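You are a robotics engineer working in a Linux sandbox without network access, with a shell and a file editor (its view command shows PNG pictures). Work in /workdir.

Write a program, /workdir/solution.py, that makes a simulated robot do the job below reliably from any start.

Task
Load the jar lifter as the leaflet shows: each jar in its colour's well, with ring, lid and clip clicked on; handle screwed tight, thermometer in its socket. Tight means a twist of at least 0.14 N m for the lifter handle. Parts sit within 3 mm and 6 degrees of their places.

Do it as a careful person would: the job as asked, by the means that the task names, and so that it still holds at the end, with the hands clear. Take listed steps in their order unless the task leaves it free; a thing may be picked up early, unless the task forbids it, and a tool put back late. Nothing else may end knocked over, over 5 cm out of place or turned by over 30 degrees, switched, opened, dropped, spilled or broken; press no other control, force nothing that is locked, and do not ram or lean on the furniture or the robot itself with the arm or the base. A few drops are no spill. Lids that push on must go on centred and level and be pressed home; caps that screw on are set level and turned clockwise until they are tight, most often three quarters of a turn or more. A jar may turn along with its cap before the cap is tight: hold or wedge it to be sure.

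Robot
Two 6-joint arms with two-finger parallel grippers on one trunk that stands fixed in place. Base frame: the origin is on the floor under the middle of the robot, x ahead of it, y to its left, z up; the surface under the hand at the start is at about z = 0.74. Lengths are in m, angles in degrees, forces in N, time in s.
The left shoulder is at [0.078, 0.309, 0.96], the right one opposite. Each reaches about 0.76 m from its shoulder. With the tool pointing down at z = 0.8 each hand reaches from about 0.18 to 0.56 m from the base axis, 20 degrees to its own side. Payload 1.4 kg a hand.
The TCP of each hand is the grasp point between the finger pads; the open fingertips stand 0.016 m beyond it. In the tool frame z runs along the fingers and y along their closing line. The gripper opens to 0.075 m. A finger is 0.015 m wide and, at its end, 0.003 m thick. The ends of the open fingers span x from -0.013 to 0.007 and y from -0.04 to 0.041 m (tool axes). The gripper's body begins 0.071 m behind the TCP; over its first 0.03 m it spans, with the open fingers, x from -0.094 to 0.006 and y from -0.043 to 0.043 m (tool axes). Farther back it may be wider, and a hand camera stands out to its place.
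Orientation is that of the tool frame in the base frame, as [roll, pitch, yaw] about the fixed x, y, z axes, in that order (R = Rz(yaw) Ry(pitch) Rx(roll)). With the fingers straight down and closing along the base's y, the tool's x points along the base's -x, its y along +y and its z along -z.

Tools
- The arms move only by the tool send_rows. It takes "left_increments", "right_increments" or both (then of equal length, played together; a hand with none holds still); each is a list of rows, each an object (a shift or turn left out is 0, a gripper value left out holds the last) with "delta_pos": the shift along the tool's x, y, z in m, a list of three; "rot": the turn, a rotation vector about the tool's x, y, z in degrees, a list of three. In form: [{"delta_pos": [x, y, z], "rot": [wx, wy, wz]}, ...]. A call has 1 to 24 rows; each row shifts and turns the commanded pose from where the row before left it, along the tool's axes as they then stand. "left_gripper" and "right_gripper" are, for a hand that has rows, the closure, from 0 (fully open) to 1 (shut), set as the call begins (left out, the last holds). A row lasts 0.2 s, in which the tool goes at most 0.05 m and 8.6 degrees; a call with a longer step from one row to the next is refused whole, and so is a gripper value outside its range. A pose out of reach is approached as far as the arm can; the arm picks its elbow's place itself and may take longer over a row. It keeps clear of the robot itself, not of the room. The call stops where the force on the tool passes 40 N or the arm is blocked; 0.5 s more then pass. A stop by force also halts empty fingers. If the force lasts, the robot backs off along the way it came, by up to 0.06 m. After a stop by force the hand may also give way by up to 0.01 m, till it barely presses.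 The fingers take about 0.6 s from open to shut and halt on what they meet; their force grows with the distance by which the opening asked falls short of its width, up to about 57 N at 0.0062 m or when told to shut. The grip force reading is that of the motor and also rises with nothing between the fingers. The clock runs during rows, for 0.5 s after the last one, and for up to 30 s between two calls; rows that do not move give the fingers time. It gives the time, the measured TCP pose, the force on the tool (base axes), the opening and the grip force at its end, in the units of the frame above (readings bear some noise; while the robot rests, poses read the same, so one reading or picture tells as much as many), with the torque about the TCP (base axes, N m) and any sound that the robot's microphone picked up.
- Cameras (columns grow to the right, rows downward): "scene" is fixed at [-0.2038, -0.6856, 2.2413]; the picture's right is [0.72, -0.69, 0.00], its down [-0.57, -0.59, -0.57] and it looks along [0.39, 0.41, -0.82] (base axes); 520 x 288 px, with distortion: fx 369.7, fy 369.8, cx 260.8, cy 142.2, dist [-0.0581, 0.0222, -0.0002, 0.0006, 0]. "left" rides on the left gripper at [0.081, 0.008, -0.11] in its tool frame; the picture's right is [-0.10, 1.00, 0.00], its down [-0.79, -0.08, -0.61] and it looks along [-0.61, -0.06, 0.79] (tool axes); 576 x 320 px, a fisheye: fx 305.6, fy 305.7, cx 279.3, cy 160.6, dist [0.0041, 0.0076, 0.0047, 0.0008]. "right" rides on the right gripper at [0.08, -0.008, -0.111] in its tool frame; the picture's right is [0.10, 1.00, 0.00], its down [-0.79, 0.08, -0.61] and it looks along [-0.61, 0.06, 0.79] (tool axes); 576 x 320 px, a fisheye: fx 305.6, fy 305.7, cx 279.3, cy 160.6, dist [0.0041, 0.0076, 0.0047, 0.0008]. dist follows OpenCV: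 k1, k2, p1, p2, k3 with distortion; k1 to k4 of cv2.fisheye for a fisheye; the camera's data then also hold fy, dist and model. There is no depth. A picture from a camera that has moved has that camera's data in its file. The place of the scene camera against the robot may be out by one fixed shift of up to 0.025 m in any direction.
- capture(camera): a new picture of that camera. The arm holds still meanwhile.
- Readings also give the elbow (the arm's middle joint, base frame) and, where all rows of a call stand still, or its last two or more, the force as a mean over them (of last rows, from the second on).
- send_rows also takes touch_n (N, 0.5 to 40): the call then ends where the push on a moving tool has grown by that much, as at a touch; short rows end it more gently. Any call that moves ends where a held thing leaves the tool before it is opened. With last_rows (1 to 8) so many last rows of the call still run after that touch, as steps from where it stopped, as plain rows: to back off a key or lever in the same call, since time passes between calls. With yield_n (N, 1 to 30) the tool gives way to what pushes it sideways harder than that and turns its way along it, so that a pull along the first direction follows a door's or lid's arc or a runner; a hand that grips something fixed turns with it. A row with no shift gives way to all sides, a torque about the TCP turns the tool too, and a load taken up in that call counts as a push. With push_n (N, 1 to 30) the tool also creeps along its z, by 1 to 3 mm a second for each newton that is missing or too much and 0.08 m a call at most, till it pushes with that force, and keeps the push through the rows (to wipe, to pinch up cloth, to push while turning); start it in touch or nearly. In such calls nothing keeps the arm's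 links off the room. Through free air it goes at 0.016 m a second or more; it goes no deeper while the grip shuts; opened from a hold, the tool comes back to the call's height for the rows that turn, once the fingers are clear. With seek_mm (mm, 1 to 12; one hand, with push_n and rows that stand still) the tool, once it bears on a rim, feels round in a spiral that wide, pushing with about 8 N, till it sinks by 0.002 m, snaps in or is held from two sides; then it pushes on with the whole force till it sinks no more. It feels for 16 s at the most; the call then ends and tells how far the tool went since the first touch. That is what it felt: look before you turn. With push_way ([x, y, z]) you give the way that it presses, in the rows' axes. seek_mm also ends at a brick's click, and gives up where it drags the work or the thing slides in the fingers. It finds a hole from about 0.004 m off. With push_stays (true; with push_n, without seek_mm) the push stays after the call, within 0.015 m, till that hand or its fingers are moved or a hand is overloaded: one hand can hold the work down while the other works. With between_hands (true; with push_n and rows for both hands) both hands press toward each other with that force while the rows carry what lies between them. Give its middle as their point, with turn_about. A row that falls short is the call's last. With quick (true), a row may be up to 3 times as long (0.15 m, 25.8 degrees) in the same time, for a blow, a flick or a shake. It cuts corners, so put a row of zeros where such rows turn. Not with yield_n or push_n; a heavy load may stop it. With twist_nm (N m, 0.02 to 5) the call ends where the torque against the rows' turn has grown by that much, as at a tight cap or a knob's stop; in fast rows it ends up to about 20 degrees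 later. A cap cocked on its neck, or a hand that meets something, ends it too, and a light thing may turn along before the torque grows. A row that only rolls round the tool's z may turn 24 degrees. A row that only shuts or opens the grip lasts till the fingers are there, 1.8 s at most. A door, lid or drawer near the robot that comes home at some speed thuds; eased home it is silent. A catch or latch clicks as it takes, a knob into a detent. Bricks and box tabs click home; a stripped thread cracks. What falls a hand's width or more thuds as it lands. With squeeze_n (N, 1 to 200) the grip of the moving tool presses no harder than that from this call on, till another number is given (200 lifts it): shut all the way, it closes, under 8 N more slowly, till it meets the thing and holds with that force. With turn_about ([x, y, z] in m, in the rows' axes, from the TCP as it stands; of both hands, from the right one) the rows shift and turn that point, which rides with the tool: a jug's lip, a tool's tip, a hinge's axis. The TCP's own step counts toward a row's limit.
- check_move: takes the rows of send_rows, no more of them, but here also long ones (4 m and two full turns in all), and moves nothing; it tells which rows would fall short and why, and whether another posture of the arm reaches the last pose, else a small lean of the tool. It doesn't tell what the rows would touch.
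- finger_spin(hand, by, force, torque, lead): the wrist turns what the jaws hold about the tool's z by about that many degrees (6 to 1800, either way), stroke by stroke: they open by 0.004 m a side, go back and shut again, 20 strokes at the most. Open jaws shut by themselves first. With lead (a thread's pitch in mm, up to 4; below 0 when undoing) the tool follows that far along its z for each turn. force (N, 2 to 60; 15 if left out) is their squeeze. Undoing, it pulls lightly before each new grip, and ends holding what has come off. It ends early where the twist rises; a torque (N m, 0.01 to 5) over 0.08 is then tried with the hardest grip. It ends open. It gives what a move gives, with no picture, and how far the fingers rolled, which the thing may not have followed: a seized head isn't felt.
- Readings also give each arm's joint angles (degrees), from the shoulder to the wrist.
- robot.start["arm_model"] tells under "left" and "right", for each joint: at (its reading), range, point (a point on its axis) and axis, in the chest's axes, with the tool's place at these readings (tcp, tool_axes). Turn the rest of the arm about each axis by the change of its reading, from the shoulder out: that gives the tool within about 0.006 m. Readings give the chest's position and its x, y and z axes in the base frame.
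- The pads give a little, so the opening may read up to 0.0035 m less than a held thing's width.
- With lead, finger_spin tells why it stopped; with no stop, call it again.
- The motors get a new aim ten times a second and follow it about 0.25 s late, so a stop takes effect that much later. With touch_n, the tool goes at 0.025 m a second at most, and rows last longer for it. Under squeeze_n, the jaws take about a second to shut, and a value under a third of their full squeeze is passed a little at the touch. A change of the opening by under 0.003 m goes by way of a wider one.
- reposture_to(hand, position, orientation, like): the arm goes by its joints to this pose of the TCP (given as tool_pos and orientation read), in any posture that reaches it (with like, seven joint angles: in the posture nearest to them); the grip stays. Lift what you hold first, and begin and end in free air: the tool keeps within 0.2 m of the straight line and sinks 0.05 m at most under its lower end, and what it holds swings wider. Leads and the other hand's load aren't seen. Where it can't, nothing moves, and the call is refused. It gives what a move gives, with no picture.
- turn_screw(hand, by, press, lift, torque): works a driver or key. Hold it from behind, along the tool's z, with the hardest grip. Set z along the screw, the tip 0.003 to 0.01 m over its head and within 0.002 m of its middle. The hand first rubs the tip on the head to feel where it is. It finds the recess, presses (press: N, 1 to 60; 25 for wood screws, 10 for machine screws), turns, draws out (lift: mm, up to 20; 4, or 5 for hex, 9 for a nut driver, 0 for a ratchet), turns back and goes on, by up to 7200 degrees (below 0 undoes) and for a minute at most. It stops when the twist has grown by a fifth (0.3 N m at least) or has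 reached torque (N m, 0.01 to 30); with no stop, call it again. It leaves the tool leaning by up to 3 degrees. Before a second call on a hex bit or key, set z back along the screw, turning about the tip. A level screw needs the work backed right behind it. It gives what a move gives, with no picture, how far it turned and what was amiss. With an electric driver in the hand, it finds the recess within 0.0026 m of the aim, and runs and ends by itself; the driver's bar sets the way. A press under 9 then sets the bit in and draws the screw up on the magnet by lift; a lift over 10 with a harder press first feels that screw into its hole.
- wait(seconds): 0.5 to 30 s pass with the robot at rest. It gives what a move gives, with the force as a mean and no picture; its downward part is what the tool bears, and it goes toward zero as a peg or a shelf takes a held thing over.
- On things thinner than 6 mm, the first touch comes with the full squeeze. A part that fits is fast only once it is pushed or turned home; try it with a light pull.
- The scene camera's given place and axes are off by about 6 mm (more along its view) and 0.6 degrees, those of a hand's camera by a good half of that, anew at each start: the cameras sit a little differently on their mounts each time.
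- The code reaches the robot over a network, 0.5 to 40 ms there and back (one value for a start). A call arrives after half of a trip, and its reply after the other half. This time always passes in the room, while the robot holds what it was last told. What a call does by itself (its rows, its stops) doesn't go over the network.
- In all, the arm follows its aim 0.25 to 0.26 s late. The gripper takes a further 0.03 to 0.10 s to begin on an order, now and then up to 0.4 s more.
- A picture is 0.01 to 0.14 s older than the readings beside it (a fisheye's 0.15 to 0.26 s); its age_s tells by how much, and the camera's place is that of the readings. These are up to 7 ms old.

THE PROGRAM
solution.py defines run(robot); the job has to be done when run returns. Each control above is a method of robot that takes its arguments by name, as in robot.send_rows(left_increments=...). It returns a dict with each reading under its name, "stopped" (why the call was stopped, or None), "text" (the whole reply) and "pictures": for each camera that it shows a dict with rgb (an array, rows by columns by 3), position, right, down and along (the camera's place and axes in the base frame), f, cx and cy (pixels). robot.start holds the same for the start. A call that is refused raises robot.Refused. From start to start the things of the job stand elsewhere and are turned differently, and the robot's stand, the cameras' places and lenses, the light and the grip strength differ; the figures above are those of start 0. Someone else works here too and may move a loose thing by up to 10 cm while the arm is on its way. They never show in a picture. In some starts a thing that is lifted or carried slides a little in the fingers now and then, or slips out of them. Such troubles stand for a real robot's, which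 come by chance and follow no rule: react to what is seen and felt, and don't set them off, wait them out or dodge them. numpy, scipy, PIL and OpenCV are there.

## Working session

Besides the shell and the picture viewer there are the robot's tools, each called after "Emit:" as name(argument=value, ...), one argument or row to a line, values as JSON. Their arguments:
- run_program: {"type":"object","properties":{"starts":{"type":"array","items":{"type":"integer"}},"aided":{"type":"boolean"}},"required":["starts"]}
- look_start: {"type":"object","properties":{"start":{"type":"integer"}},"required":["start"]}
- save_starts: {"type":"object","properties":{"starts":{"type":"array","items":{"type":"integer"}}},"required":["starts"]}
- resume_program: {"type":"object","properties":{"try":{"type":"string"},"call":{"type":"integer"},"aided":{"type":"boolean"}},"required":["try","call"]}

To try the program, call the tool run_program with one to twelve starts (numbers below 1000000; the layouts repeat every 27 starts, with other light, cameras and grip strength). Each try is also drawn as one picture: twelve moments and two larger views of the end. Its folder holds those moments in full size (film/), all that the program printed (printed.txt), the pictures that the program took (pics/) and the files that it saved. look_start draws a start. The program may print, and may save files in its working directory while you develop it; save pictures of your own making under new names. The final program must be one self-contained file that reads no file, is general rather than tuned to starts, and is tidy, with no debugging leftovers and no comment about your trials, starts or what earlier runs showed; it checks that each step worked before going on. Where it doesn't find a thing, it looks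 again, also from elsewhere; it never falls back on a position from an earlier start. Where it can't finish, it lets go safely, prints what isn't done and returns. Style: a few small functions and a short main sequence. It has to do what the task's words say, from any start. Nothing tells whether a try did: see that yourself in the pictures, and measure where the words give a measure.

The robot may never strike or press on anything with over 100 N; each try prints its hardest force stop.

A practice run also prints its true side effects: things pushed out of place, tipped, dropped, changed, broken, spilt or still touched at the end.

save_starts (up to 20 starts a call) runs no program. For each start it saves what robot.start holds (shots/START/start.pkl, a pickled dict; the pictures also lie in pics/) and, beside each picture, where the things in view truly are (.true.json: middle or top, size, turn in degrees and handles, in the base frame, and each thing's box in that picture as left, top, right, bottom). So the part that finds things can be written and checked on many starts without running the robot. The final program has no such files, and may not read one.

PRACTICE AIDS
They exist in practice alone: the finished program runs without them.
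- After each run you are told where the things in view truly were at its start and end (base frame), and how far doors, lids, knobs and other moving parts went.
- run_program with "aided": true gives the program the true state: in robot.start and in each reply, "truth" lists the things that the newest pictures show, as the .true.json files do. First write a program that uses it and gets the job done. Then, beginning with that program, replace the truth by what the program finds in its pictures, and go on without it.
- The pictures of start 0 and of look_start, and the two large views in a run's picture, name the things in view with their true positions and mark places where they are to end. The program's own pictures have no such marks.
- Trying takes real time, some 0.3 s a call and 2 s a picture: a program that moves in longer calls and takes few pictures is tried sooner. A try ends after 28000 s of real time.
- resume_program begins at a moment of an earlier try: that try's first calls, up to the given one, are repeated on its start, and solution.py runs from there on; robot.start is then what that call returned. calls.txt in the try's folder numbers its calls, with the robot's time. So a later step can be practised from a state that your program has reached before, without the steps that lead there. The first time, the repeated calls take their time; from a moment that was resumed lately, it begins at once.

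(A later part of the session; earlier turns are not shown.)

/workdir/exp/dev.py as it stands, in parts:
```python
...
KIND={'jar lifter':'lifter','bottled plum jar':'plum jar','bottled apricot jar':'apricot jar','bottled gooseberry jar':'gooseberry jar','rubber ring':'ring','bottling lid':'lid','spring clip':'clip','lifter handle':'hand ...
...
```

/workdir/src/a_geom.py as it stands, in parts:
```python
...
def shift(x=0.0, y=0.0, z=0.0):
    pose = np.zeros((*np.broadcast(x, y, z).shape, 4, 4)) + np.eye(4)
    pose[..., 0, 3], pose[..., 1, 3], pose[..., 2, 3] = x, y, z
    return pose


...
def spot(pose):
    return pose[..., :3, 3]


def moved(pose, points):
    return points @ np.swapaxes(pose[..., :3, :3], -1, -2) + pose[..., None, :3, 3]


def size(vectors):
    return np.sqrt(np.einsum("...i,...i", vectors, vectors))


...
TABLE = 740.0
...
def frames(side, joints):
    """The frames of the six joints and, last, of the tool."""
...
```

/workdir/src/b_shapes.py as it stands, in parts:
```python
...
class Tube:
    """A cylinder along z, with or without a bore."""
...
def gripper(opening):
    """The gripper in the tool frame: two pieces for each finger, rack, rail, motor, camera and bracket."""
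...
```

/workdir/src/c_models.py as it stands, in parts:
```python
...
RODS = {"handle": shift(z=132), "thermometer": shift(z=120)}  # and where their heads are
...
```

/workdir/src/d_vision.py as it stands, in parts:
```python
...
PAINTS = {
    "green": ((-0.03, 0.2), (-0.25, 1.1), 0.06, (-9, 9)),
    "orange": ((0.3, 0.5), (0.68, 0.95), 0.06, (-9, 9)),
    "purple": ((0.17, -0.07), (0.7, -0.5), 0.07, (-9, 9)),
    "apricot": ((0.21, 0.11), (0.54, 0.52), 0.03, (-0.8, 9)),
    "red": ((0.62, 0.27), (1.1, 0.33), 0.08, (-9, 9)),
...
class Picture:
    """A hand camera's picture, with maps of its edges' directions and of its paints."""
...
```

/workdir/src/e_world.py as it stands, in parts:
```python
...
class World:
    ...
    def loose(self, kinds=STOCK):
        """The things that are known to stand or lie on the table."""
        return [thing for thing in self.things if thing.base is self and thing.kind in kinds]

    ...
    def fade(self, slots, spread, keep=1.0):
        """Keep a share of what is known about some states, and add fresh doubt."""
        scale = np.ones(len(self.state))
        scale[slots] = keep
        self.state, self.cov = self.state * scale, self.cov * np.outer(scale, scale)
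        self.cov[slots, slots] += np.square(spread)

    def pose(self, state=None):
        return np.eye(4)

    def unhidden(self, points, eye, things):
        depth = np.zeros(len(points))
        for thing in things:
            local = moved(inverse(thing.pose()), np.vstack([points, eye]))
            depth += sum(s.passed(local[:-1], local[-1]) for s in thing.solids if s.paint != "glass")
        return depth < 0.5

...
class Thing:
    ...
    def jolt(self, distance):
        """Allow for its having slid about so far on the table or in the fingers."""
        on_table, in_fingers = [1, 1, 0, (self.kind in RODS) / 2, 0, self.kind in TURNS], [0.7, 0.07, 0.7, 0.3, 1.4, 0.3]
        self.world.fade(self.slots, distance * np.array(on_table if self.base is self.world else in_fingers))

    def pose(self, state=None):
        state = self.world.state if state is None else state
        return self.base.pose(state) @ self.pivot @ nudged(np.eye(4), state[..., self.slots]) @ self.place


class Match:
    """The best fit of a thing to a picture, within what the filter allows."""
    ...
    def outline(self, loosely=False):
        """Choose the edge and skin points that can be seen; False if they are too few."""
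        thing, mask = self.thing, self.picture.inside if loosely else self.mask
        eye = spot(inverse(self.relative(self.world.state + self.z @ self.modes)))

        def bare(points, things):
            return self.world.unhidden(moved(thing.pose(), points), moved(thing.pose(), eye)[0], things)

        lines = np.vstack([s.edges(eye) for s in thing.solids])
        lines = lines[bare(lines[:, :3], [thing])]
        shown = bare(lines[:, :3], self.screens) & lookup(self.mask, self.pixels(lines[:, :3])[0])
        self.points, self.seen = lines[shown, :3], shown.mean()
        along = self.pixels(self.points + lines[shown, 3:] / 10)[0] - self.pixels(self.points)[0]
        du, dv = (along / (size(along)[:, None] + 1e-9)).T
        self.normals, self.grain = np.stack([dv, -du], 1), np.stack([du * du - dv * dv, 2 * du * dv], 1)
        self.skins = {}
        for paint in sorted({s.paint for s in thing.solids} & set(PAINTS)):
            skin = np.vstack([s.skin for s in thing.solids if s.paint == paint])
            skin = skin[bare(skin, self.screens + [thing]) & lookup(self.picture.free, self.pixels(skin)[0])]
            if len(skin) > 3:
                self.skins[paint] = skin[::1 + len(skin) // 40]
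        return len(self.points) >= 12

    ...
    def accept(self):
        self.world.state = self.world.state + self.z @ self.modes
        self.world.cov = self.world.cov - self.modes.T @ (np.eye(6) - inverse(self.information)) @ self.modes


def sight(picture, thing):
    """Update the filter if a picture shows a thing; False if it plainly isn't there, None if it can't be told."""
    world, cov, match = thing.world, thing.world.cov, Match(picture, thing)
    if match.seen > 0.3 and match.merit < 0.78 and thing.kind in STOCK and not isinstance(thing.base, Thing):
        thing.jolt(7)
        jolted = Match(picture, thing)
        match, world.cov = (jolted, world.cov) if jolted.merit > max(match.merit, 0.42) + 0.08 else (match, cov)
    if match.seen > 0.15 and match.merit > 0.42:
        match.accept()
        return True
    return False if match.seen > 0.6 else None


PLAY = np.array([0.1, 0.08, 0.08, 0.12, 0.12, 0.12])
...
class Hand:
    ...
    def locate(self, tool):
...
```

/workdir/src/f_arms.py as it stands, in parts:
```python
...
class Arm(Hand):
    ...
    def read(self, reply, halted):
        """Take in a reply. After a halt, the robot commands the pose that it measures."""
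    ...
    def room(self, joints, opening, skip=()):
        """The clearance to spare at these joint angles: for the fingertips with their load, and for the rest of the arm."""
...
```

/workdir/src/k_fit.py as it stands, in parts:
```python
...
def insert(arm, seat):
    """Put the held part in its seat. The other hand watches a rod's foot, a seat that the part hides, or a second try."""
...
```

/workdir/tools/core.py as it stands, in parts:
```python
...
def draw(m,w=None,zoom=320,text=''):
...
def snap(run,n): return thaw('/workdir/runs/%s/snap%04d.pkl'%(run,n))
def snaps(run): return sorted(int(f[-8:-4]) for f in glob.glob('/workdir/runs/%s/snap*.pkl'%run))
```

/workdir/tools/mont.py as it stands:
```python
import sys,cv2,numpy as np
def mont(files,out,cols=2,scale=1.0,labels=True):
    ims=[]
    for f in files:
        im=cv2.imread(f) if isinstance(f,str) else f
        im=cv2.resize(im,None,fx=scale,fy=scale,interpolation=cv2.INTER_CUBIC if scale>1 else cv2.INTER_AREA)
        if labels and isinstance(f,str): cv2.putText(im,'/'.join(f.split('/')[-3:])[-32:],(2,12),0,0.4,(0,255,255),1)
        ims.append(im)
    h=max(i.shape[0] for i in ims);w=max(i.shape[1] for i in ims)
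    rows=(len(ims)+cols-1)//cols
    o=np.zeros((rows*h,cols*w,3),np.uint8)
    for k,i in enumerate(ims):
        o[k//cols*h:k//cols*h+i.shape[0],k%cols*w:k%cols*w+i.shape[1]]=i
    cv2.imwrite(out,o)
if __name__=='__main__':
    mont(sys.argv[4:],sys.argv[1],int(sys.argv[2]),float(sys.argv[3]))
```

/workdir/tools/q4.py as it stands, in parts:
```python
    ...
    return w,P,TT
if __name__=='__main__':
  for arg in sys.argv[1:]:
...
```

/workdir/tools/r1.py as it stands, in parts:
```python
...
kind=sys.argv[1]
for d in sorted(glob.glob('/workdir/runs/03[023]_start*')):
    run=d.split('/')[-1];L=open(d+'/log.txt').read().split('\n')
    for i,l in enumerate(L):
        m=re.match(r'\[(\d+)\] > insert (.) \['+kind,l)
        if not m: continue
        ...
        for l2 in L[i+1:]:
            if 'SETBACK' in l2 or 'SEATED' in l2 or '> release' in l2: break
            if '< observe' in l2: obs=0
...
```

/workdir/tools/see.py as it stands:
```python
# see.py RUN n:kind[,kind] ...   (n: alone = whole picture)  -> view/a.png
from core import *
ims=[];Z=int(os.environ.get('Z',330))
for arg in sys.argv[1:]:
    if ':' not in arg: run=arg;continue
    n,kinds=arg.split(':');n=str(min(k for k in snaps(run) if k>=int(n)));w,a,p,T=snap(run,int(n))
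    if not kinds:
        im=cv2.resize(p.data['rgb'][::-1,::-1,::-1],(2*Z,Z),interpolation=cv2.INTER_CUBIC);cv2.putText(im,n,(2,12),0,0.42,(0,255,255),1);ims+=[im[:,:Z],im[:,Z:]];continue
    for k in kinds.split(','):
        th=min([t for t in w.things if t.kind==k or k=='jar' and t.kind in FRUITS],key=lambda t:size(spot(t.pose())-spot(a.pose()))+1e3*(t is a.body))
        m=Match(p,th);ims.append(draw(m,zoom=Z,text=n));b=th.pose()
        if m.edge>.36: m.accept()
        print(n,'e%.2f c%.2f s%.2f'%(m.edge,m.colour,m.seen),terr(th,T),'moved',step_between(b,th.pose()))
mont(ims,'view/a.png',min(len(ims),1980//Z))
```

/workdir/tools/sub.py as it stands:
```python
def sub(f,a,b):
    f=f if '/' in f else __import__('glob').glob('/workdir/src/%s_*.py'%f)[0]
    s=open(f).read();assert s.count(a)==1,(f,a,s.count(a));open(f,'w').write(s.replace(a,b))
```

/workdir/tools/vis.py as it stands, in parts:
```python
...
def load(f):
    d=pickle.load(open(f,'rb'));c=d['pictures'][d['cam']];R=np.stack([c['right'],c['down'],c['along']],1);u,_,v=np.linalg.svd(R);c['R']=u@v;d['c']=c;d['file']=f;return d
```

```bash
cd /workdir && cat tools/raw.py; python3 tools/raw.py 033_start133 1087 1097; python3 tools/raw.py 033_start133 1220 1229; python3 - <<'E'
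import sys;sys.path.insert(0,'tools')
from core import *
for n in (1089,1091,1097,1221,1223,1226):
    w,a,p,T=snap('033_start133',n);print(n,a.joints,a.aim,p.data['age_s'],spot(a.pose()),a.droop)
E
Z=330 python3 tools/see.py 033_start133 1089: 1091: 1097: 1223: 1226: >/dev/null
```

```text
import pickle,sys
for n,kw,r in pickle.load(open('/workdir/runs/%s/log.pkl'%sys.argv[1],'rb')):
    if int(sys.argv[2])<=n<=int(sys.argv[3]):
        s='left' if 'left_increments' in kw else 'right';j=r[s+'_joint angles'];g=kw.get(s+'_gripper')
        print(n,s[0],len(kw[s+'_increments']),'' if g is None else 'g%.0f'%(75-75*g),[round(1000*x) for x in r[s+'_tool_pos'][:2]]+[round(1000*r[s+'_tool_pos'][2]-740)],'op%.1f'%(1000*r[s+'_opening']),'ff%.0f'%r[s+'_finger_force'],'F',[round(x) for x in r.get(s+'_mean force',r[s+'_force'])],'T',[round(100*x) for x in r[s+'_torque']],j[:2]+j[3:],r.get('heard',''))
1087 r 24 g23 [625, -430, 127] op22.7 ff0 F [1, 0, 0] T [1, 5, -1] [-11.6, 43.5, 80.3, 10.4, 94.0, -3.4] 
1088 r 9 g23 [723, -299, 108] op22.7 ff0 F [-4, 0, 0] T [1, -2, -1] [1.2, 58.6, 64.7, -1.2, 93.6, -3.7] 
1090 r 16  [758, -302, 71] op22.7 ff0 F [-4, 0, 1] T [6, -1, -1] [0.9, 73.6, 43.4, 5.3, 93.1, -4.3] 
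1092 r 18  [767, -304, 52] op22.7 ff0 F [-4, 0, 1] T [1, -1, -3] [0.6, 79.6, 35.7, 6.9, 92.6, -5.8] 
1093 r 7  [768, -305, 52] op22.7 ff0 F [0, 0, 0] T [2, 1, -2] [0.7, 80.6, 33.5, 8.3, 92.6, -7.0] 
1094 r 7  [766, -303, 48] op22.7 ff0 F [-2, 0, 0] T [-3, 1, 0] [0.7, 80.5, 34.8, 7.3, 92.7, -6.1] 
1095 r 5  [767, -305, 51] op22.7 ff0 F [1, 0, -1] T [0, -5, 0] [0.7, 80.2, 34.6, 7.4, 93.3, -5.6] 
1096 r 3  [770, -303, 57] op22.7 ff0 F [0, 0, 0] T [0, -1, 2] [0.7, 80.3, 33.8, 7.4, 92.6, -5.7] 
1220 r 8 g0 [745, -302, 91] op0.0 ff44 F [-3, 0, 1] T [2, 3, -2] [-0.2, 64.1, 77.7, -28.9, 75.3, -98.6] 
1222 r 12  [798, -283, 71] op0.0 ff44 F [-3, -1, 1] T [-1, 1, 1] [1.8, 80.1, 49.4, -17.7, 77.3, -98.2] 
1224 r 24  [814, -272, 62] op0.0 ff45 F [-1, 0, 1] T [-4, -9, -1] [2.7, 88.9, 33.0, -10.3, 77.7, -97.7] 
1225 r 5  [815, -271, 61] op0.0 ff45 F [-6, 0, 2] T [4, -2, -1] [2.7, 89.8, 31.0, -9.2, 77.7, -97.7] 
1227 r 9  [812, -272, 49] op0.0 ff44 F [-20, -1, 7] T [2, 4, 0] [2.7, 90.3, 33.0, -11.7, 77.7, -97.7] 
1228 r 6  [814, -271, 53] op0.0 ff0 F [3, 0, -2] T [-2, -2, 2] [2.7, 90.9, 34.4, -17.4, 77.6, -99.5] 
1229 l 11  [216, 507, 293] op0.0 ff44 F [-1, -1, -1] T [-1, 1, 0] [-52.3, 6.1, 85.7, 86.2, 92.1, 3.1] 
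1089 [  1.2  58.6 -25.2 -91.3  -3.5   3.7] [  1.5  58.7 -25.2 -90.9  -3.3   3.5] 0.202 [ 710.1 -303.3   87.5] [-6.8 -0.5 -0.7 -0.3 -0.5  0.1]
1091 [  0.8  73.7 -46.6 -84.7  -3.1   4.4] [  0.7  74.8 -48.3 -83.0  -2.4   4.7] 0.2 [ 745.7 -303.8   50.5] [-6.5  1.3  0.0 -0.2 -0.3  0.4]
1097 [  0.7  80.3 -56.1 -82.7  -2.6   5.8] [  0.7  80.3 -55.5 -83.5  -2.2   5.7] 0.202 [ 758.2 -305.6   36.2] [-5.1  1.1  3.5  0.1 -0.8  0.2]
1221 [  -0.3   64.1  -12.2 -118.9   14.8   98.7] [  -0.1   65.3  -14.0 -118.9   14.8   98.5] 0.186 [ 739.6 -304.3   67.1] [-5.7  2.4  0.9 -0.1 -0.8  0.4]
1223 [   1.7   80.1  -40.6 -107.7   12.8   98.3] [   2.2   81.0  -41.1 -107.2   12.3   97.5] 0.174 [ 792.5 -285.7   46.3] [-5.7  3.0  0.3  0.1 -0.7  0.3]
1226 [  2.7  89.8 -58.8 -99.2  12.4  97.8] [  2.9  90.3 -58.9 -98.7  12.2  97.1] 0.175 [ 810.1 -275.5   36.6] [-6.0  2.7  0.3  0.3 -0.5  0.2]
```

View /workdir/view/a.png

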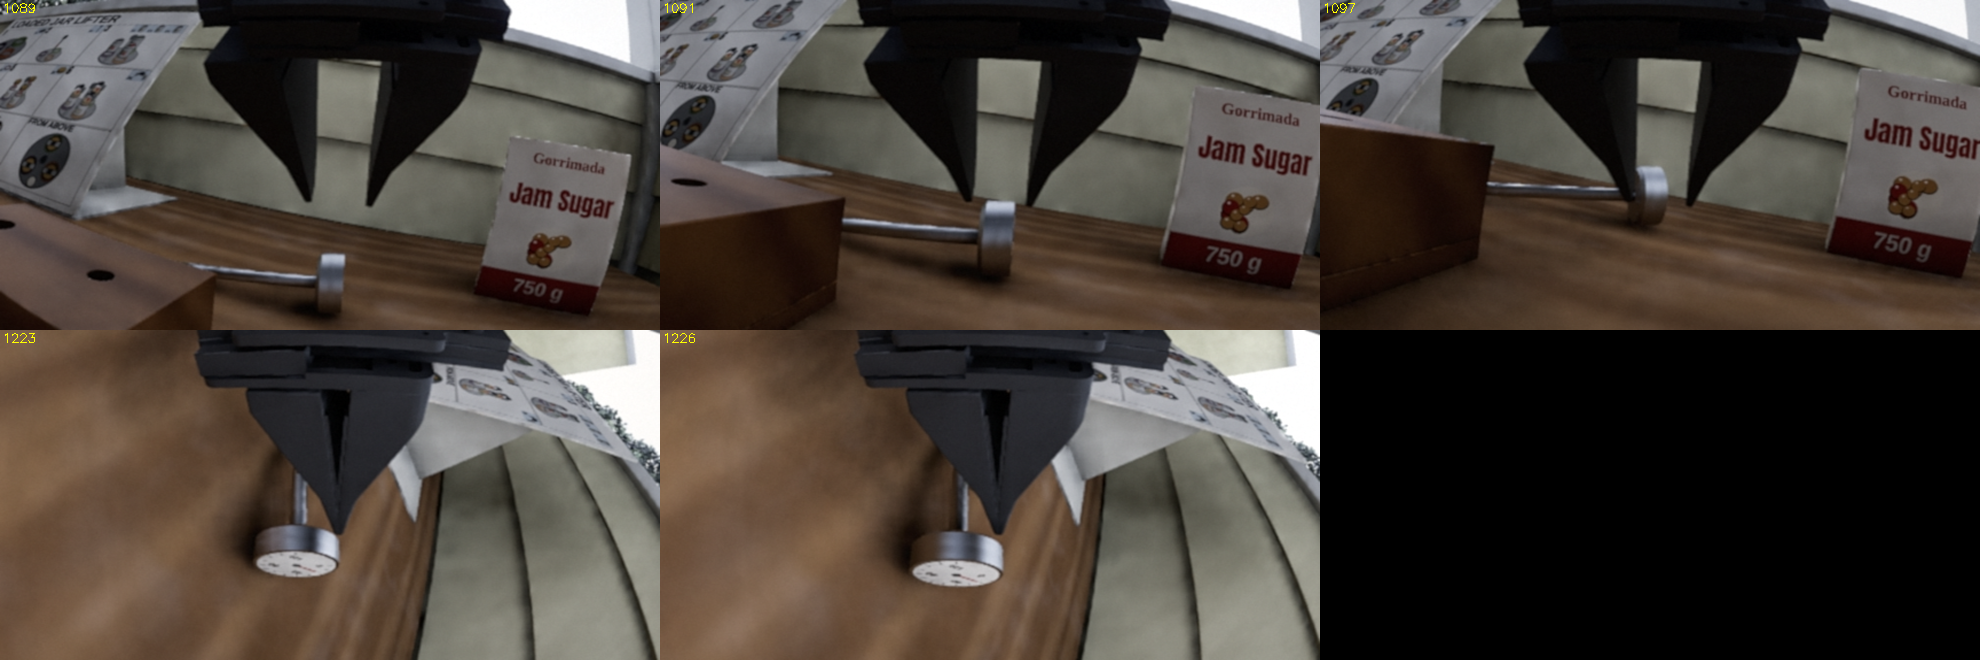

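```bash
cd /workdir && python3 - <<'E'
import sys;sys.path.insert(0,'tools')
from core import *
ims=[]
for n in (1089,1091,1226):
    w,a,p,T=snap('033_start133',n);th=w.stock[-1]
    m=Match(p,th);ims.append(draw(m,zoom=480,text=str(n)));c=w.cov
    H=lambda:spot(th.pose()@RODS['thermometer'])
    print(n,'cam',spot(p.camera),'head',H(),'room',a.room(a.joints,a.opening,[th]),'headsd',np.sqrt(np.diag(w.cov)[th.slots]))
    if n>1089:
        th.jolt(7);m=Match(p,th);ims.append(draw(m,zoom=480,text='jolt'));s=w.state;m.accept();print('  jolt',H());w.state=s;w.cov=c
        w.fade(a.play,PLAY*4);m=Match(p,th);ims.append(draw(m,zoom=480,text='play'));m.accept();print('  play',H(),w.state[a.play],spot(a.pose()));w.state=s;w.cov=c;print(spot(a.pose()))
w,a,p,T=snap('033_start133',1091);ims.append(draw(Match(p,w.loose(['block'])[0]),zoom=480))
mont(ims,'view/a.png',4)
E
```

```text
1089 cam [ 572.0 -317.5   94.5] head [ 757.9 -307.4   19.6] room [33.6 38.5] headsd [1.8 1.4 0.5 0.6 0.0 0.8]
1091 cam [ 607.7 -319.2   58.0] head [ 761.1 -307.3   19.9] room [34.5 22.9] headsd [1.2 0.8 0.4 0.3 0.0 0.4]
  jolt [ 769.8 -307.4   19.7]
  play [ 762.1 -307.2   19.6] [-0.0 -0.2  0.1  0.3  0.0 -0.7] [ 744.8 -303.2   51.1]
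[ 745.7 -303.8   50.5]
1226 cam [ 742.4 -379.8   98.9] head [ 812.4 -294.4   19.3] room [26.8 11.0] headsd [1.0 1.0 0.4 0.3 0.0 0.3]
  jolt [ 825.3 -294.3   19.1]
  play [ 812.4 -294.4   19.3] [ 0.7  0.5  0.4  0.4 -0.0  0.1] [ 806.0 -266.7   25.4]
[ 810.1 -275.5   36.6]
```

View /workdir/view/a.png

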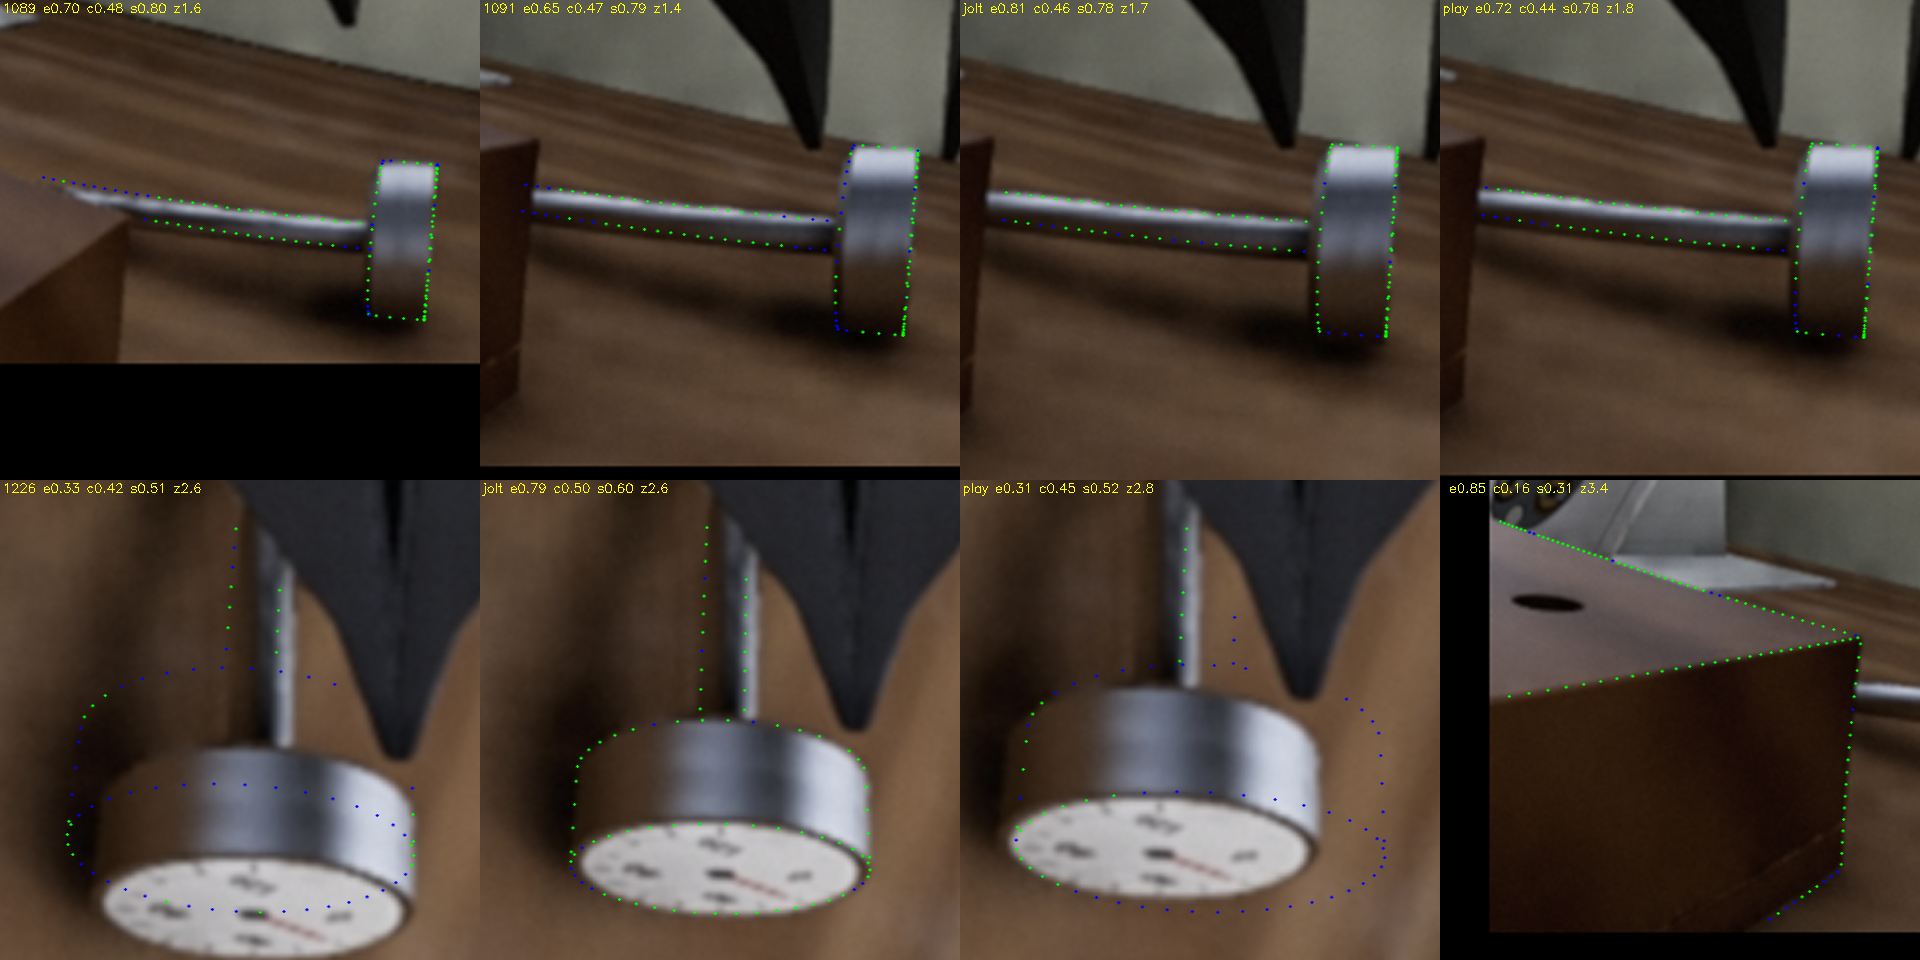

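```bash
cd /workdir && python3 - <<'E'
import re,glob,pickle,numpy as np
for d in sorted(glob.glob('runs/03[0-3]_start*')):
    last={};L=pickle.load(open(d+'/log.pkl','rb')) if glob.glob(d+'/log.pkl') else []
    for l in open(d+'/log.txt'):
        m=re.match(r'\[(\d+)\] +(see|JOLT m\S+) (.) (.+?) T m(\S+) .*err\[(\S+) (\S+) \S+\] at\[(\S+) (\S+) (\S+)\]',l)
        if not m: continue
        k=m[4];e=float(m[6]);at=np.array(m.groups()[7:],float);n=int(m[1])
        if k in last and abs(at-last[k][1]).max()<1.5 and abs(e-last[k][0])>4.5 and float(m[5])>.66 and n-last[k][2]<8 and at[2]<45:
            s='left' if m[3]=='L' else 'right';r=[x for x in L if x[0]<=n][-1][2];j=r[s+'_joint angles']
            print(d[5:],n,k,m[2],m[5],last[k][0],'->',e,at,j[1],j[3]-90,r['chest position'],r[s+'_force'])
        last[k]=e,at,n
L=pickle.load(open('runs/033_start133/log.pkl','rb'))
for n,kw,r in L:
    if n in(1088,1090,1092,1222,1224,1225,1227,1228):print(n,r['chest position'],r['chest axes'][2],r['right_elbow'],r['left_tool_pos'],r['time'])
E
grep -h "find lifter\|find board" runs/033_start133/log.txt | cut -c1-70 | head -20
```

```text
030_start100 21 lifter see 0.90 5.3 -> 0.2 [397. -71.  21.] 25.6 -7.599999999999994 [0.0, 0.0002, 0.96] [-1.0, -2.0, -0.3]
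030_start86 22 lifter see 0.91 -6.0 -> 2.6 [392.  64.  21.] 38.2 -26.799999999999997 [-0.0, 0.0001, 0.9601] [-0.6, -1.3, -0.3]
030_start92 24 lifter see 0.90 13.9 -> 8.2 [463.  -8.  21.] 31.4 -14.099999999999994 [0.0003, 0.0002, 0.9599] [-0.3, -2.0, -0.2]
030_start94 823 lid2 JOLT m0.58 0.78 -15.3 -> -8.5 [ 747. -317.    7.] 78.9 -58.7 [0.0, 0.0, 0.9601] [-3.1, -0.5, 1.9]
030_start96 23 lifter see 0.87 -0.9 -> -5.9 [460. 100.  21.] 24.5 5.5 [0.0, -0.0, 0.96] [-1.0, -0.7, 0.6]
030_start96 1187 block JOLT m0.59 0.70 -5.9 -> -11.6 [611. -95.  19.] 65.3 -34.7 [0.0, -0.0, 0.96] [-2.4, -2.3, 0.3]
030_start96 1228 thermometer JOLT m0.67 0.77 -9.5 -> -15.7 [635. -11.  12.] 61.9 -33.9 [0.0, -0.0, 0.96] [-3.6, 2.3, -0.1]
030_start97 555 thermometer JOLT m0.48 0.76 -2.4 -> -9.7 [ 528. -324.   25.] 46.3 -9.099999999999994 [-0.0001, -0.0001, 0.96] [-1.0, -0.3, 0.6]
030_start98 22 lifter see 0.90 16.9 -> 3.2 [ 460. -100.   21.] 37.9 -27.1 [0.0001, 0.0002, 0.9602] [-1.4, -0.8, 0.3]
030_start99 23 lifter see 0.89 16.0 -> 6.7 [455. 116.  21.] 23.4 9.900000000000006 [0.0, -0.0001, 0.9599] [-1.0, 0.3, 0.4]
031_start106 24 lifter see 0.88 -5.6 -> -10.4 [465.  -5.  21.] 35.0 -21.299999999999997 [0.0002, 0.0001, 0.96] [-1.1, -0.3, 0.5]
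031_start111 25 lifter see 0.88 -8.1 -> -0.0 [548. -45.  21.] 27.5 -4.0 [-0.0, -0.0002, 0.9599] [-0.7, -0.2, 0.0]
031_start116 22 lifter see 0.89 19.4 -> 5.5 [ 460. -100.   21.] 39.0 -28.6 [0.0, 0.0001, 0.96] [-1.6, -0.8, -0.6]
031_start118 22 lifter see 0.87 -1.2 -> -8.7 [446.  99.  21.] 26.7 -1.7000000000000028 [-0.0001, -0.0, 0.9601] [-0.7, -1.3, 0.4]
032_start133 25 lifter see 0.88 -5.4 -> -11.0 [465.  -5.  21.] 34.7 -20.0 [0.0, -0.0001, 0.96] [-0.1, -0.3, -1.2]
032_start136 23 lifter see 0.88 -13.2 -> -5.9 [556.  -7.  21.] 24.6 4.599999999999994 [-0.0001, -0.0002, 0.9602] [-1.3, -1.0, -0.1]
032_start137 23 lifter see 0.91 2.4 -> 8.5 [453.  19.  21.] 31.0 -13.700000000000003 [0.0, 0.0, 0.9599] [-1.7, -1.6, -0.9]
032_start138 25 lifter see 0.89 -6.6 -> 1.0 [548. -45.  21.] 26.6 -2.4000000000000057 [-0.0, 0.0003, 0.9599] [-1.9, -0.3, 0.5]
032_start143 22 lifter see 0.93 19.6 -> 7.9 [ 460. -100.   21.] 39.8 -30.0 [0.0, -0.0001, 0.9601] [0.2, 0.2, -0.4]
032_start145 22 lifter see 0.88 -1.1 -> -8.9 [446.  99.  21.] 25.7 -0.09999999999999432 [-0.0002, -0.0001, 0.9598] [-1.8, -1.7, -0.2]
033_start133 25 lifter see 0.88 -5.9 -> -11.1 [465.  -5.  21.] 34.9 -21.099999999999994 [0.0, -0.0001, 0.96] [-1.9, -1.8, -0.2]
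033_start133 1091 thermometer JOLT m0.61 0.74 -14.2 -> -4.3 [ 770. -250.   12.] 73.6 -46.6 [0.0, -0.0001, 0.96] [-4.2, -0.1, 0.9]
033_start133 1226 thermometer JOLT m0.34 0.73 -13.4 -> -2.9 [ 802. -242.   12.] 89.8 -59.0 [0.0, -0.0001, 0.96] [-4.7, 0.5, 1.5]
033_start137 23 lifter see 0.90 1.8 -> 7.4 [453.  19.  21.] 31.1 -13.5 [0.0, 0.0, 0.9599] [-0.7, -1.1, -1.1]
033_start152 21 lifter see 0.90 14.8 -> 2.0 [ 460. -100.   21.] 37.8 -27.0 [0.0001, 0.0001, 0.9599] [0.9, 0.1, -0.3]
033_start156 21 lifter see 0.90 -5.8 -> 1.7 [452.   2.  21.] 34.9 -21.200000000000003 [-0.0, -0.0001, 0.9599] [-0.9, -1.1, 0.1]
1088 [0.0, -0.0001, 0.96] [0.0, 0.0, 1.0] [0.305, -0.2952, 1.0981] [0.2096, 0.5038, 1.0013] 2153.3
1090 [0.0, -0.0001, 0.96] [0.0, 0.0, 1.0] [0.333, -0.2959, 1.034] [0.2095, 0.5037, 1.0013] 2157.4
1092 [0.0, -0.0001, 0.96] [0.0, 0.0, 1.0] [0.3401, -0.2971, 1.0081] [0.2091, 0.5039, 1.0014] 2162.1
1222 [0.0, -0.0001, 0.96] [0.0, 0.0, 1.0] [0.3402, -0.291, 1.006] [0.214, 0.5055, 1.0032] 2460.8
1224 [0.0, -0.0001, 0.96] [0.0, 0.0, 1.0] [0.344, -0.2871, 0.9651] [0.214, 0.5054, 1.0032] 2466.5
1225 [0.0, -0.0001, 0.96] [0.0, 0.0, 1.0] [0.3441, -0.286, 0.961] [0.214, 0.5053, 1.003] 2468.0
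1227 [-0.0001, -0.0001, 0.96] [-0.0001, 0.0, 1.0] [0.3441, -0.2871, 0.9591] [0.214, 0.5052, 1.003] 2470.7
1228 [0.0, -0.0001, 0.96] [0.0, 0.0, 1.0] [0.3439, -0.287, 0.956] [0.2135, 0.5055, 1.0029] 2471.6
[4] find lifter T 0.84 err[-4.8 3.3 0.0] at[465 -5 21] t0/0.0 y93
[66] find lifter T 0.87 err[-11.6 -1.1 -0.0] at[465 -5 21] t0/0.0 y93
[66] find board T 0.72 err[-12.7 -4.1 -0.0] at[485 -255 12] t0/0.0 y-9
[136] find lifter T 0.82 err[-17.1 -1.5 0.0] at[347 8 21] t0/0.0 y85
[136] find board T 0.73 err[-15.2 -1.4 -0.0] at[485 -255 12] t0/0.0 y-
[412] find lifter T 0.82 err[-16.5 -1.6 0.0] at[346 8 21] t0/0.0 y85
[412] find board T 0.72 err[-15.0 -1.3 -0.0] at[485 -255 12] t0/0.0 y-
[1143] find lifter T 0.68 err[-16.9 -1.3 0.0] at[346 8 21] t0/0.0 y85
[1143] find board T 0.68 err[-16.2 -1.2 -0.0] at[483 -255 12] t0/0.0 y
[1217] find lifter T 0.69 err[-17.4 -1.1 -0.0] at[346 8 21] t0/0.0 y85
[1217] find board T 0.67 err[-16.6 -0.3 -0.0] at[483 -255 12] t0/0.0 y
[1266] find lifter T 0.68 err[-17.1 -1.1 0.0] at[346 8 21] t0/0.0 y85
[1266] find board T 0.70 err[-15.7 -1.0 -0.0] at[483 -255 12] t0/0.0 y
[1298] find lifter T 0.67 err[-16.6 -1.2 0.0] at[346 8 21] t0/0.0 y85
[1298] find board T 0.67 err[-15.8 -1.6 -0.0] at[483 -255 12] t0/0.0 y
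[1330] find lifter T 0.69 err[-16.6 -0.4 -0.0] at[346 8 21] t0/0.0 y85
[1330] find board T 0.69 err[-16.0 -0.7 -0.0] at[483 -255 12] t0/0.0 y
[1362] find lifter T 0.70 err[-16.6 -1.6 -0.0] at[346 8 21] t0/0.0 y85
[1362] find board T 0.69 err[-16.0 -1.2 -0.0] at[483 -255 12] t0/0.0 y
[1394] find lifter T 0.68 err[-16.6 -0.6 0.0] at[346 8 21] t0/0.0 y85
```

```bash
cd /workdir && cat > tools/r2.py <<'E'
# replay thermometer insertions with the present code; prints centre error (mm) relative to the lifter after each picture
from core import *
import core,re
def episodes(kind='thermometer'):
  for d in sorted(glob.glob('/workdir/runs/03[023]_start*')):
    run=d.split('/')[-1];L=open(d+'/log.txt').read().split('\n')
    for i,l in enumerate(L):
        m=re.match(r'\[(\d+)\] > insert (.) \['+kind,l)
        if m:
            end=next(x for x in L[i+1:]+['[0] SETBACK none'] if 'SETBACK' in x or '> release' in x);e=int(end[1:end.index(']')])
            S=[n for n in snaps(run) if int(m[1])<=n<=e]
            if len(S)>4: yield run,S[:14]
def cerr(th,T):
    t=[t for t in T if KIND.get(t['name'])==th.kind]
    return spot(th.pose()@shift(z=t[0]['size'][2]*500))-np.array(t[0]['centre'])*1000+[0,0,TABLE] if t else None
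def replay(run,S):
    w,a,p,T=snap(run,S[0]);th=a.held;holder=a;out='';prev=None;off=None;E=[]
    for i,n in enumerate(S):
        w2,a2,p2,T=snap(run,n)
        for x,y in zip(w.arms,w2.arms): x.aim,x.opening=y.aim,y.opening;x.locate(frames(x.side,y.joints)[6]);x.body.solids=gripper(round(x.opening))
        a=w.arms[a2.side=='right'];p=Picture(p2.data,a)
        if i==1: th.jolt(1.4)
        if i>3 and prev is a and a is not holder: th.jolt(.4)
        w.lifter.jolt(.15);sight(p,w.lifter);r=sight(p,th);prev=a
        o=cerr(w.lifter,T);off=off if o is None else o;e=cerr(th,T)
        if i>1 and e is not None and off is not None:
            out+=' %s%.0f%s'%('eo'[a is holder],size(e-off),'' if r else '?');E+=[size(e-off)]*(i>2)
    print(run[1:].replace('_start',' '),'%.1f'%np.mean(E),out,flush=True)
if __name__=='__main__':
    for run,S in list(episodes())[int(sys.argv[1])::2]: replay(run,S)
E
cat > tools/r2.sh <<'E'
cd /workdir; (python3 tools/r2.py 0 > /tmp/r2a 2>&1 & python3 tools/r2.py 1 > /tmp/r2b 2>&1; wait); sort /tmp/r2a /tmp/r2b | awk '{s+=$3; if($3>'${M:-0}')print} END{print s/NR}'
E
time bash tools/r2.sh; cat src/b_shapes.py | sed -n 1,80p
```

```text
30 100 20.3  e2? e2 e21 o18 e14 o21 e17 o17 e17? o17 e39 e39
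30 101 1.5  e1? e1 e2 o1 e1 o2 e1 e1 e1 o2 e2 o3
30 86 3.2  e4? e1 e1 o2 e3 o4 e4 o4 e4 e5
30 92 2.2  e0? e1 e1 o5 e2 o3 e2 e2
30 94 1.7  e2? e0 e2 o2 e2 o2 e1 o1 e1 o2 e2 e3
30 96 3.9  e1? e2 e1 o9 e8 o6 e5 o2 e2 e3 e3 o2
30 99 3.0  e3? e5 e3 o1 e2 o2 e2 o9 e3 e2 e1
32 134 1.4  e2? e1 e3 o1 e1 o1 e1 e2
32 136 5.1  e3? e5 e5 o6 e4 o3 e5 o6 e6 e6
32 138 1.2  e1? e2 e2 o1 e1 o1 e1 o1 e1 e1
32 143 1.8  e3? e3 e2 o1 e1 o2 e1 e3
32 145 2.4  e4? e2? e1 o3 e4 o2 e2 o3 e2 e2 e3 o3
33 132 2.4  e5? e6 e1 o6 e3 o1 e1 o1 e1 e1
33 135 2.4  e8? e4 e3 o5 e2 o1 e2 o2 e2 e1
33 137 2.1  e1? e1 e1 o1 e1 o5 e2 o2 e2 e2
33 139 0.8  e2? e1 e1 o1 e1 o0 e1 e1
33 141 2.8  e1? e2 e1 o3 e5 o4 e4 o3 e3 e2 e2
33 144 3.9  e1? e2 e2 o1 e4 o4 e6 o6 e5 e5 o4 e4
33 147 1.2  e1 e1 o1 e1 o2 e2 e1
33 152 7.2  e13? e6 e7 o8 e8? o8 e7 o7 e7 o7 e7? e7
33 154 2.3  e3? e2 e2 o2 e2 o3 e3 e2
33 156 2.1  e2? e1 e1 o2 e4 o1 e2 o3 e4? e2
33 157 2.3  e1? e1 e2 o6 e2 o2 e2 e1
3.35652
# --------------------------------------------------------------------------------------- shapes


def circle(radius, spacing):
    a = np.linspace(0, 2 * np.pi, max(8, int(2 * np.pi * radius / spacing)), endpoint=False)
    return np.stack([np.cos(a), np.sin(a), 0 * a], 1)


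def between(start, end, spacing):
    count = max(1, round(np.linalg.norm(np.subtract(end, start)) / spacing))
    return np.linspace(start, end, 2 * count + 1)[1::2]


def line(start, end):
    """Rows of point and direction along a straight edge."""
    return [[*point, *(end - start) / size(end - start)] for point in between(start, end, min(2, size(end - start) / 3))]


class Tube:
    """A cylinder along z, with or without a bore."""

    def __init__(self, paint, radius, low, high, bore=0, at=(0, 0)):
        self.paint, self.radius, self.low, self.high, self.bore = paint, radius, low, high, bore
        self.at = np.array([*at, 0.0])
        spacing = 4 + radius / 5
        hoops = [(r, z) for r in between(bore, radius, spacing) for z in (low, high)]
        hoops += [(radius, z) for z in between(low, high, spacing) if high > low]
        self.skin = np.vstack([self.at + circle(r, spacing) * r + [0, 0, z] for r, z in hoops])

    def edges(self, eye):
        """Rows of point and direction along the rims and along the outline seen from eye."""
        out = []
        for r, z in itertools.product({self.radius, self.bore} - {0}, (self.low, self.high)):
            ring = circle(r, 2 + r / 20)
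            out.append(np.hstack([self.at + ring * r + [0, 0, z], np.cross([0, 0, 1], ring)]))
        x, y, _ = eye - self.at
        for a in np.arctan2(y, x) + np.array([-1, 1]) * np.arccos(min(1, self.radius / np.hypot(x, y))):
            foot = self.at[:2] + self.radius * np.array([np.cos(a), np.sin(a)])
            out += [[*foot, z, 0, 0, 1] for z in between(self.low, self.high, 3)]
        return np.vstack(out)

    def passed(self, points, eye):
        """How much of the solid lies between each point and the eye."""
        p, d = points - self.at, eye - points + 1e-9
        enter, leave = np.sort([(self.low - p[:, 2]) / d[:, 2], (self.high - p[:, 2]) / d[:, 2]], 0)
        a, b, c = (np.sum(u[:, :2] * v[:, :2], 1) for u, v in ((d, d), (p, d), (p, p)))
        root = np.sqrt(np.maximum(b * b - a * (c - np.square([[self.radius], [self.bore]])), 0))
        span = np.minimum(leave, (root - b) / a).clip(0, 1) - np.maximum(enter, (-root - b) / a).clip(0, 1)
        return np.subtract(*span.clip(0)) * size(d)

    def gap(self, points):
        out = size(points[..., :2] - self.at[:2]) - self.radius
        over = np.maximum(points[..., 2] - self.high, self.low - points[..., 2])
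        return np.where((out > 0) & (over > 0), np.hypot(out, over), np.maximum(out, over))


class Fruit(Tube):
    """A cylinder that shows a colour but no sharp edges."""

    def edges(self, eye):
        return np.zeros((0, 6))


class Hull:
    """The convex solid around some corners."""

    def __init__(self, paint, corners):
        hull = ConvexHull(corners)
        self.paint, self.planes = paint, np.unique(hull.equations.round(6), axis=0)
        pairs = [(i, j) for i, near in enumerate(hull.neighbors) for j in near
                 if i < j and hull.equations[i, :3] @ hull.equations[j, :3] < 0.95]
        ends = [hull.points[np.intersect1d(*hull.simplices[[i, j]])] for i, j in pairs]
        self.lines = np.vstack([line(a, b) for a, b in ends if size(b - a) > 1])
        inner = [between(middle, (middle + 4 * corner) / 5, 9) for face in hull.points[hull.simplices]
                 for middle in [face.mean(0)] for corner in face]
        self.skin = np.vstack(inner)

    def edges(self, eye):
        return self.lines

real	2m8.386s
user	3m56.775s
sys	0m0.929s
```

```bash
cd /workdir && n=$(grep -n "> insert . \[thermo" runs/030_start100/log.txt | head -1 | cut -d: -f1); tail -n +$((n-2)) runs/030_start100/log.txt | grep "thermo\|lifter" | cut -c1-140 | head -16
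python3 - <<'E'
exec(open('/workdir/tools/sub.py').read())
sub('e','''    def unhidden(self, points, eye, things):''','''    def unhidden(self, points, eye, things, through_glass=False):''')
sub('e','''for s in thing.solids if s.paint != "glass")''','''for s in thing.solids if s.paint != "glass" or not through_glass)''')
sub('e','''moved(thing.pose(), eye)[0], things)''','''moved(thing.pose(), eye)[0], things, thing.kind not in RODS)''')
sub('e','''        self.skins = {}
        for paint in sorted({s.paint for s in thing.solids} & set(PAINTS)):''','''        self.skins, upright = {}, thing.kind in RODS and thing.pose()[2, 2] > 0.7  # then its steel mirrors the table
        for paint in sorted({s.paint for s in thing.solids if s.paint != "steel" or not upright} & set(PAINTS)):''')
E
sed -i 's/if len(S)>4: yield/if len(S)>4 and run!="030_start100": yield/; s/w.lifter.jolt(.15);sight/if i==2: continue\n        w.lifter.jolt(.15);sight/' tools/r2.py; M=2.5 bash tools/r2.sh
sed -i 's/max(match.merit, 0.42) + 0.08/max(match.merit, 0.42) + (0.08 if thing.base is world else 0.2)/' src/e_world.py;  M=2 bash tools/r2.sh
```

```text
[1273] > insert R [thermometer/lift]
[1280]  see R thermometer T m0.61 c0.13 s0.55 z2.2 [2.0 1.2 -0.1 0.3 -0.8] err[-4.1 2.8 -0.4] at[381 64 125] t0/0.7 y178
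[1281] > observe L [376.1 63.2 42.0] (lifter thermometer)
[1286]  see L lifter T m0.74 c0.75 s0.44 z0.7 [-0.2 -0.0 -0.0 -0.0 0.0] err[-5.0 -0.1 0.0] at[347 -7 21] t0/0.0 y154
[1286]  see L thermometer T m0.51 c0.21 s0.82 z1.2 [-0.6 -1.5 0.1 -0.2 0.2] err[-3.2 1.5 0.5] at[382 59 111] t0/0.3 y178
[1288]  see L lifter T m0.66 c0.58 s0.64 z1.0 [0.0 -0.1 -0.0 -0.0 -0.0] err[-4.8 -0.1 0.0] at[347 -7 21] t0/0.0 y154
[1288]  see L thermometer T m0.48 c0.24 s0.49 z0.8 [0.0 -0.1 -0.2 0.1 0.1] err[-3.1 1.3 1.3] at[382 59 110] t1/0.4 y178
[1289]  see R thermometer T m0.55 c0.10 s0.64 z0.9 [0.0 0.0 -0.0 0.0 0.0] err[-2.8 0.1 -0.5] at[382 59 110] t1/0.4 y178
[1290]  see L lifter T m0.67 c0.61 s0.64 z0.5 [0.0 0.0 -0.0 -0.0 -0.0] err[-4.8 -0.0 0.0] at[347 -7 21] t0/0.0 y154
[1290] JOLT m0.40 L thermometer T m0.60 c0.37 s0.63 z3.6 [-15.7 -27.4 -10.1 -9.9 6.8] err[-11.1 -16.5 -12.0] at[382 59 110] t1/12.0 y178
[1292] JOLT m0.32 R thermometer T m0.64 c0.14 s0.58 z3.3 [12.1 18.3 11.1 9.4 -6.2] err[-6.5 -7.2 1.4] at[381 58 117] t1/1.3 y178
[1293]  see L lifter T m0.70 c0.65 s0.65 z0.2 [-0.0 0.0 0.0 -0.0 -0.0] err[-4.8 -0.1 0.0] at[347 -7 21] t0/0.0 y154
[1293] JOLT m0.44 L thermometer T m0.55 c0.22 s0.53 z2.8 [3.1 -2.1 -12.6 0.5 -1.9] err[-5.5 -9.8 -11.2] at[381 58 117] t1/0.7 y178
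[1296] JOLT m0.41 R thermometer T m0.58 c0.16 s0.60 z2.7 [-3.5 -0.2 12.6 -0.7 2.1] err[-6.9 -8.9 1.2] at[382 73 119] t1/0.8 y179
[1297]  see L lifter T m0.70 c0.63 s0.66 z0.2 [-0.0 0.0 -0.0 -0.0 -0.0] err[-4.9 -0.0 0.0] at[347 -7 21] t0/0.0 y154
[1297]  see L thermometer T m0.49 c0.08 s0.46 z2.9 [0.3 5.6 -1.0 0.6 -0.2] err[-6.8 -3.9 0.2] at[382 73 119] t1/0.9 y179
30 86 2.9  e1 e1 o2 e2 o3 e3 o4 e4 e5
30 96 4.3  e2 e1 o8 e1 o8 e2 o2 e9 e5 e5 o4
32 145 4.7  e5 e8 o3 e2 o2 e7 o5 e5 e5 e6 o5
33 135 3.3  e6 e2 o4 e2 o8 e2 o2 e2 e2
33 139 2.7  e1 e2 o8 e2 o2 e2 e2
33 141 2.6  e2 e1 o2 e4 o4 e4 o3 e3 e2 e2
33 144 3.0  e2 e4 o3 e5 o3 e6 o3 e1 e2 o1 e2
33 147 2.8  e3 o2 e3 o3 e3 e3
33 152 4.5  e6 e2 o22 e2 o9 e1 o1 e1 o2 e2 e1
33 154 2.9  e2 e2 o2 e2 o9 e2 e1
33 156 3.2  e0 e2 o9 e2 o9 e2 o2 e2 e1
2.57727
30 96 2.3  e3 e2 o2 e2 o3 e2 o2 e2 e3 e1 o2
30 99 2.3  e5 e3 o1 e2 o2 e2 o3 e3 e2 e1
32 145 2.1  e1 e1 o3 e2 o3 e2 o3 e2 e2 e2 o2
33 135 2.1  e2 e2 o4 e2 o2 e2 o2 e1 e2
33 141 2.6  e2 e1 o2 e4 o4 e4 o3 e3 e2 e2
33 147 2.4  e3 o2 e2 o2 e2 e2
33 154 2.1  e2 e2 o2 e2 o3 e2 e1
1.76818
```

```bash
cd /workdir && cat > tools/r3.py <<'E'
from r2 import *
V=[(3,113.2,126,18.9),(3.25,113.2,126,18.9),(3.5,113.2,126,18.9),(3.25,112.6,126,18.9),(3.25,113.8,126,18.9),(3.25,113.2,126,19.3)]
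R={0:[],1:[]}
for run,S in list(episodes())[int(sys.argv[1])::2]:
    for n in S[3:6]:
        w,a,p,T=snap(run,n);th=w.stock[-1];th.jolt(.2);row=[]
        for r,lo,hi,R0 in V:
            th.solids=[Tube('steel',R0,lo,hi),Tube('steel',r,0,lo)];row.append(Match(p,th).merit)
        R[a.held is th].append(row)
np.set_printoptions(precision=3)
for k in R: print('eye own'.split()[k],np.mean(R[k],0))
E
python3 tools/r3.py 0 & python3 tools/r3.py 1; wait
```

```text
eye [0.642 0.666 0.689 0.667 0.661 0.664]
own [0.703 0.700 0.684 0.706 0.701 0.697]
eye [0.641 0.656 0.686 0.649 0.652 0.632]
own [0.690 0.682 0.664 0.656 0.695 0.676]
```

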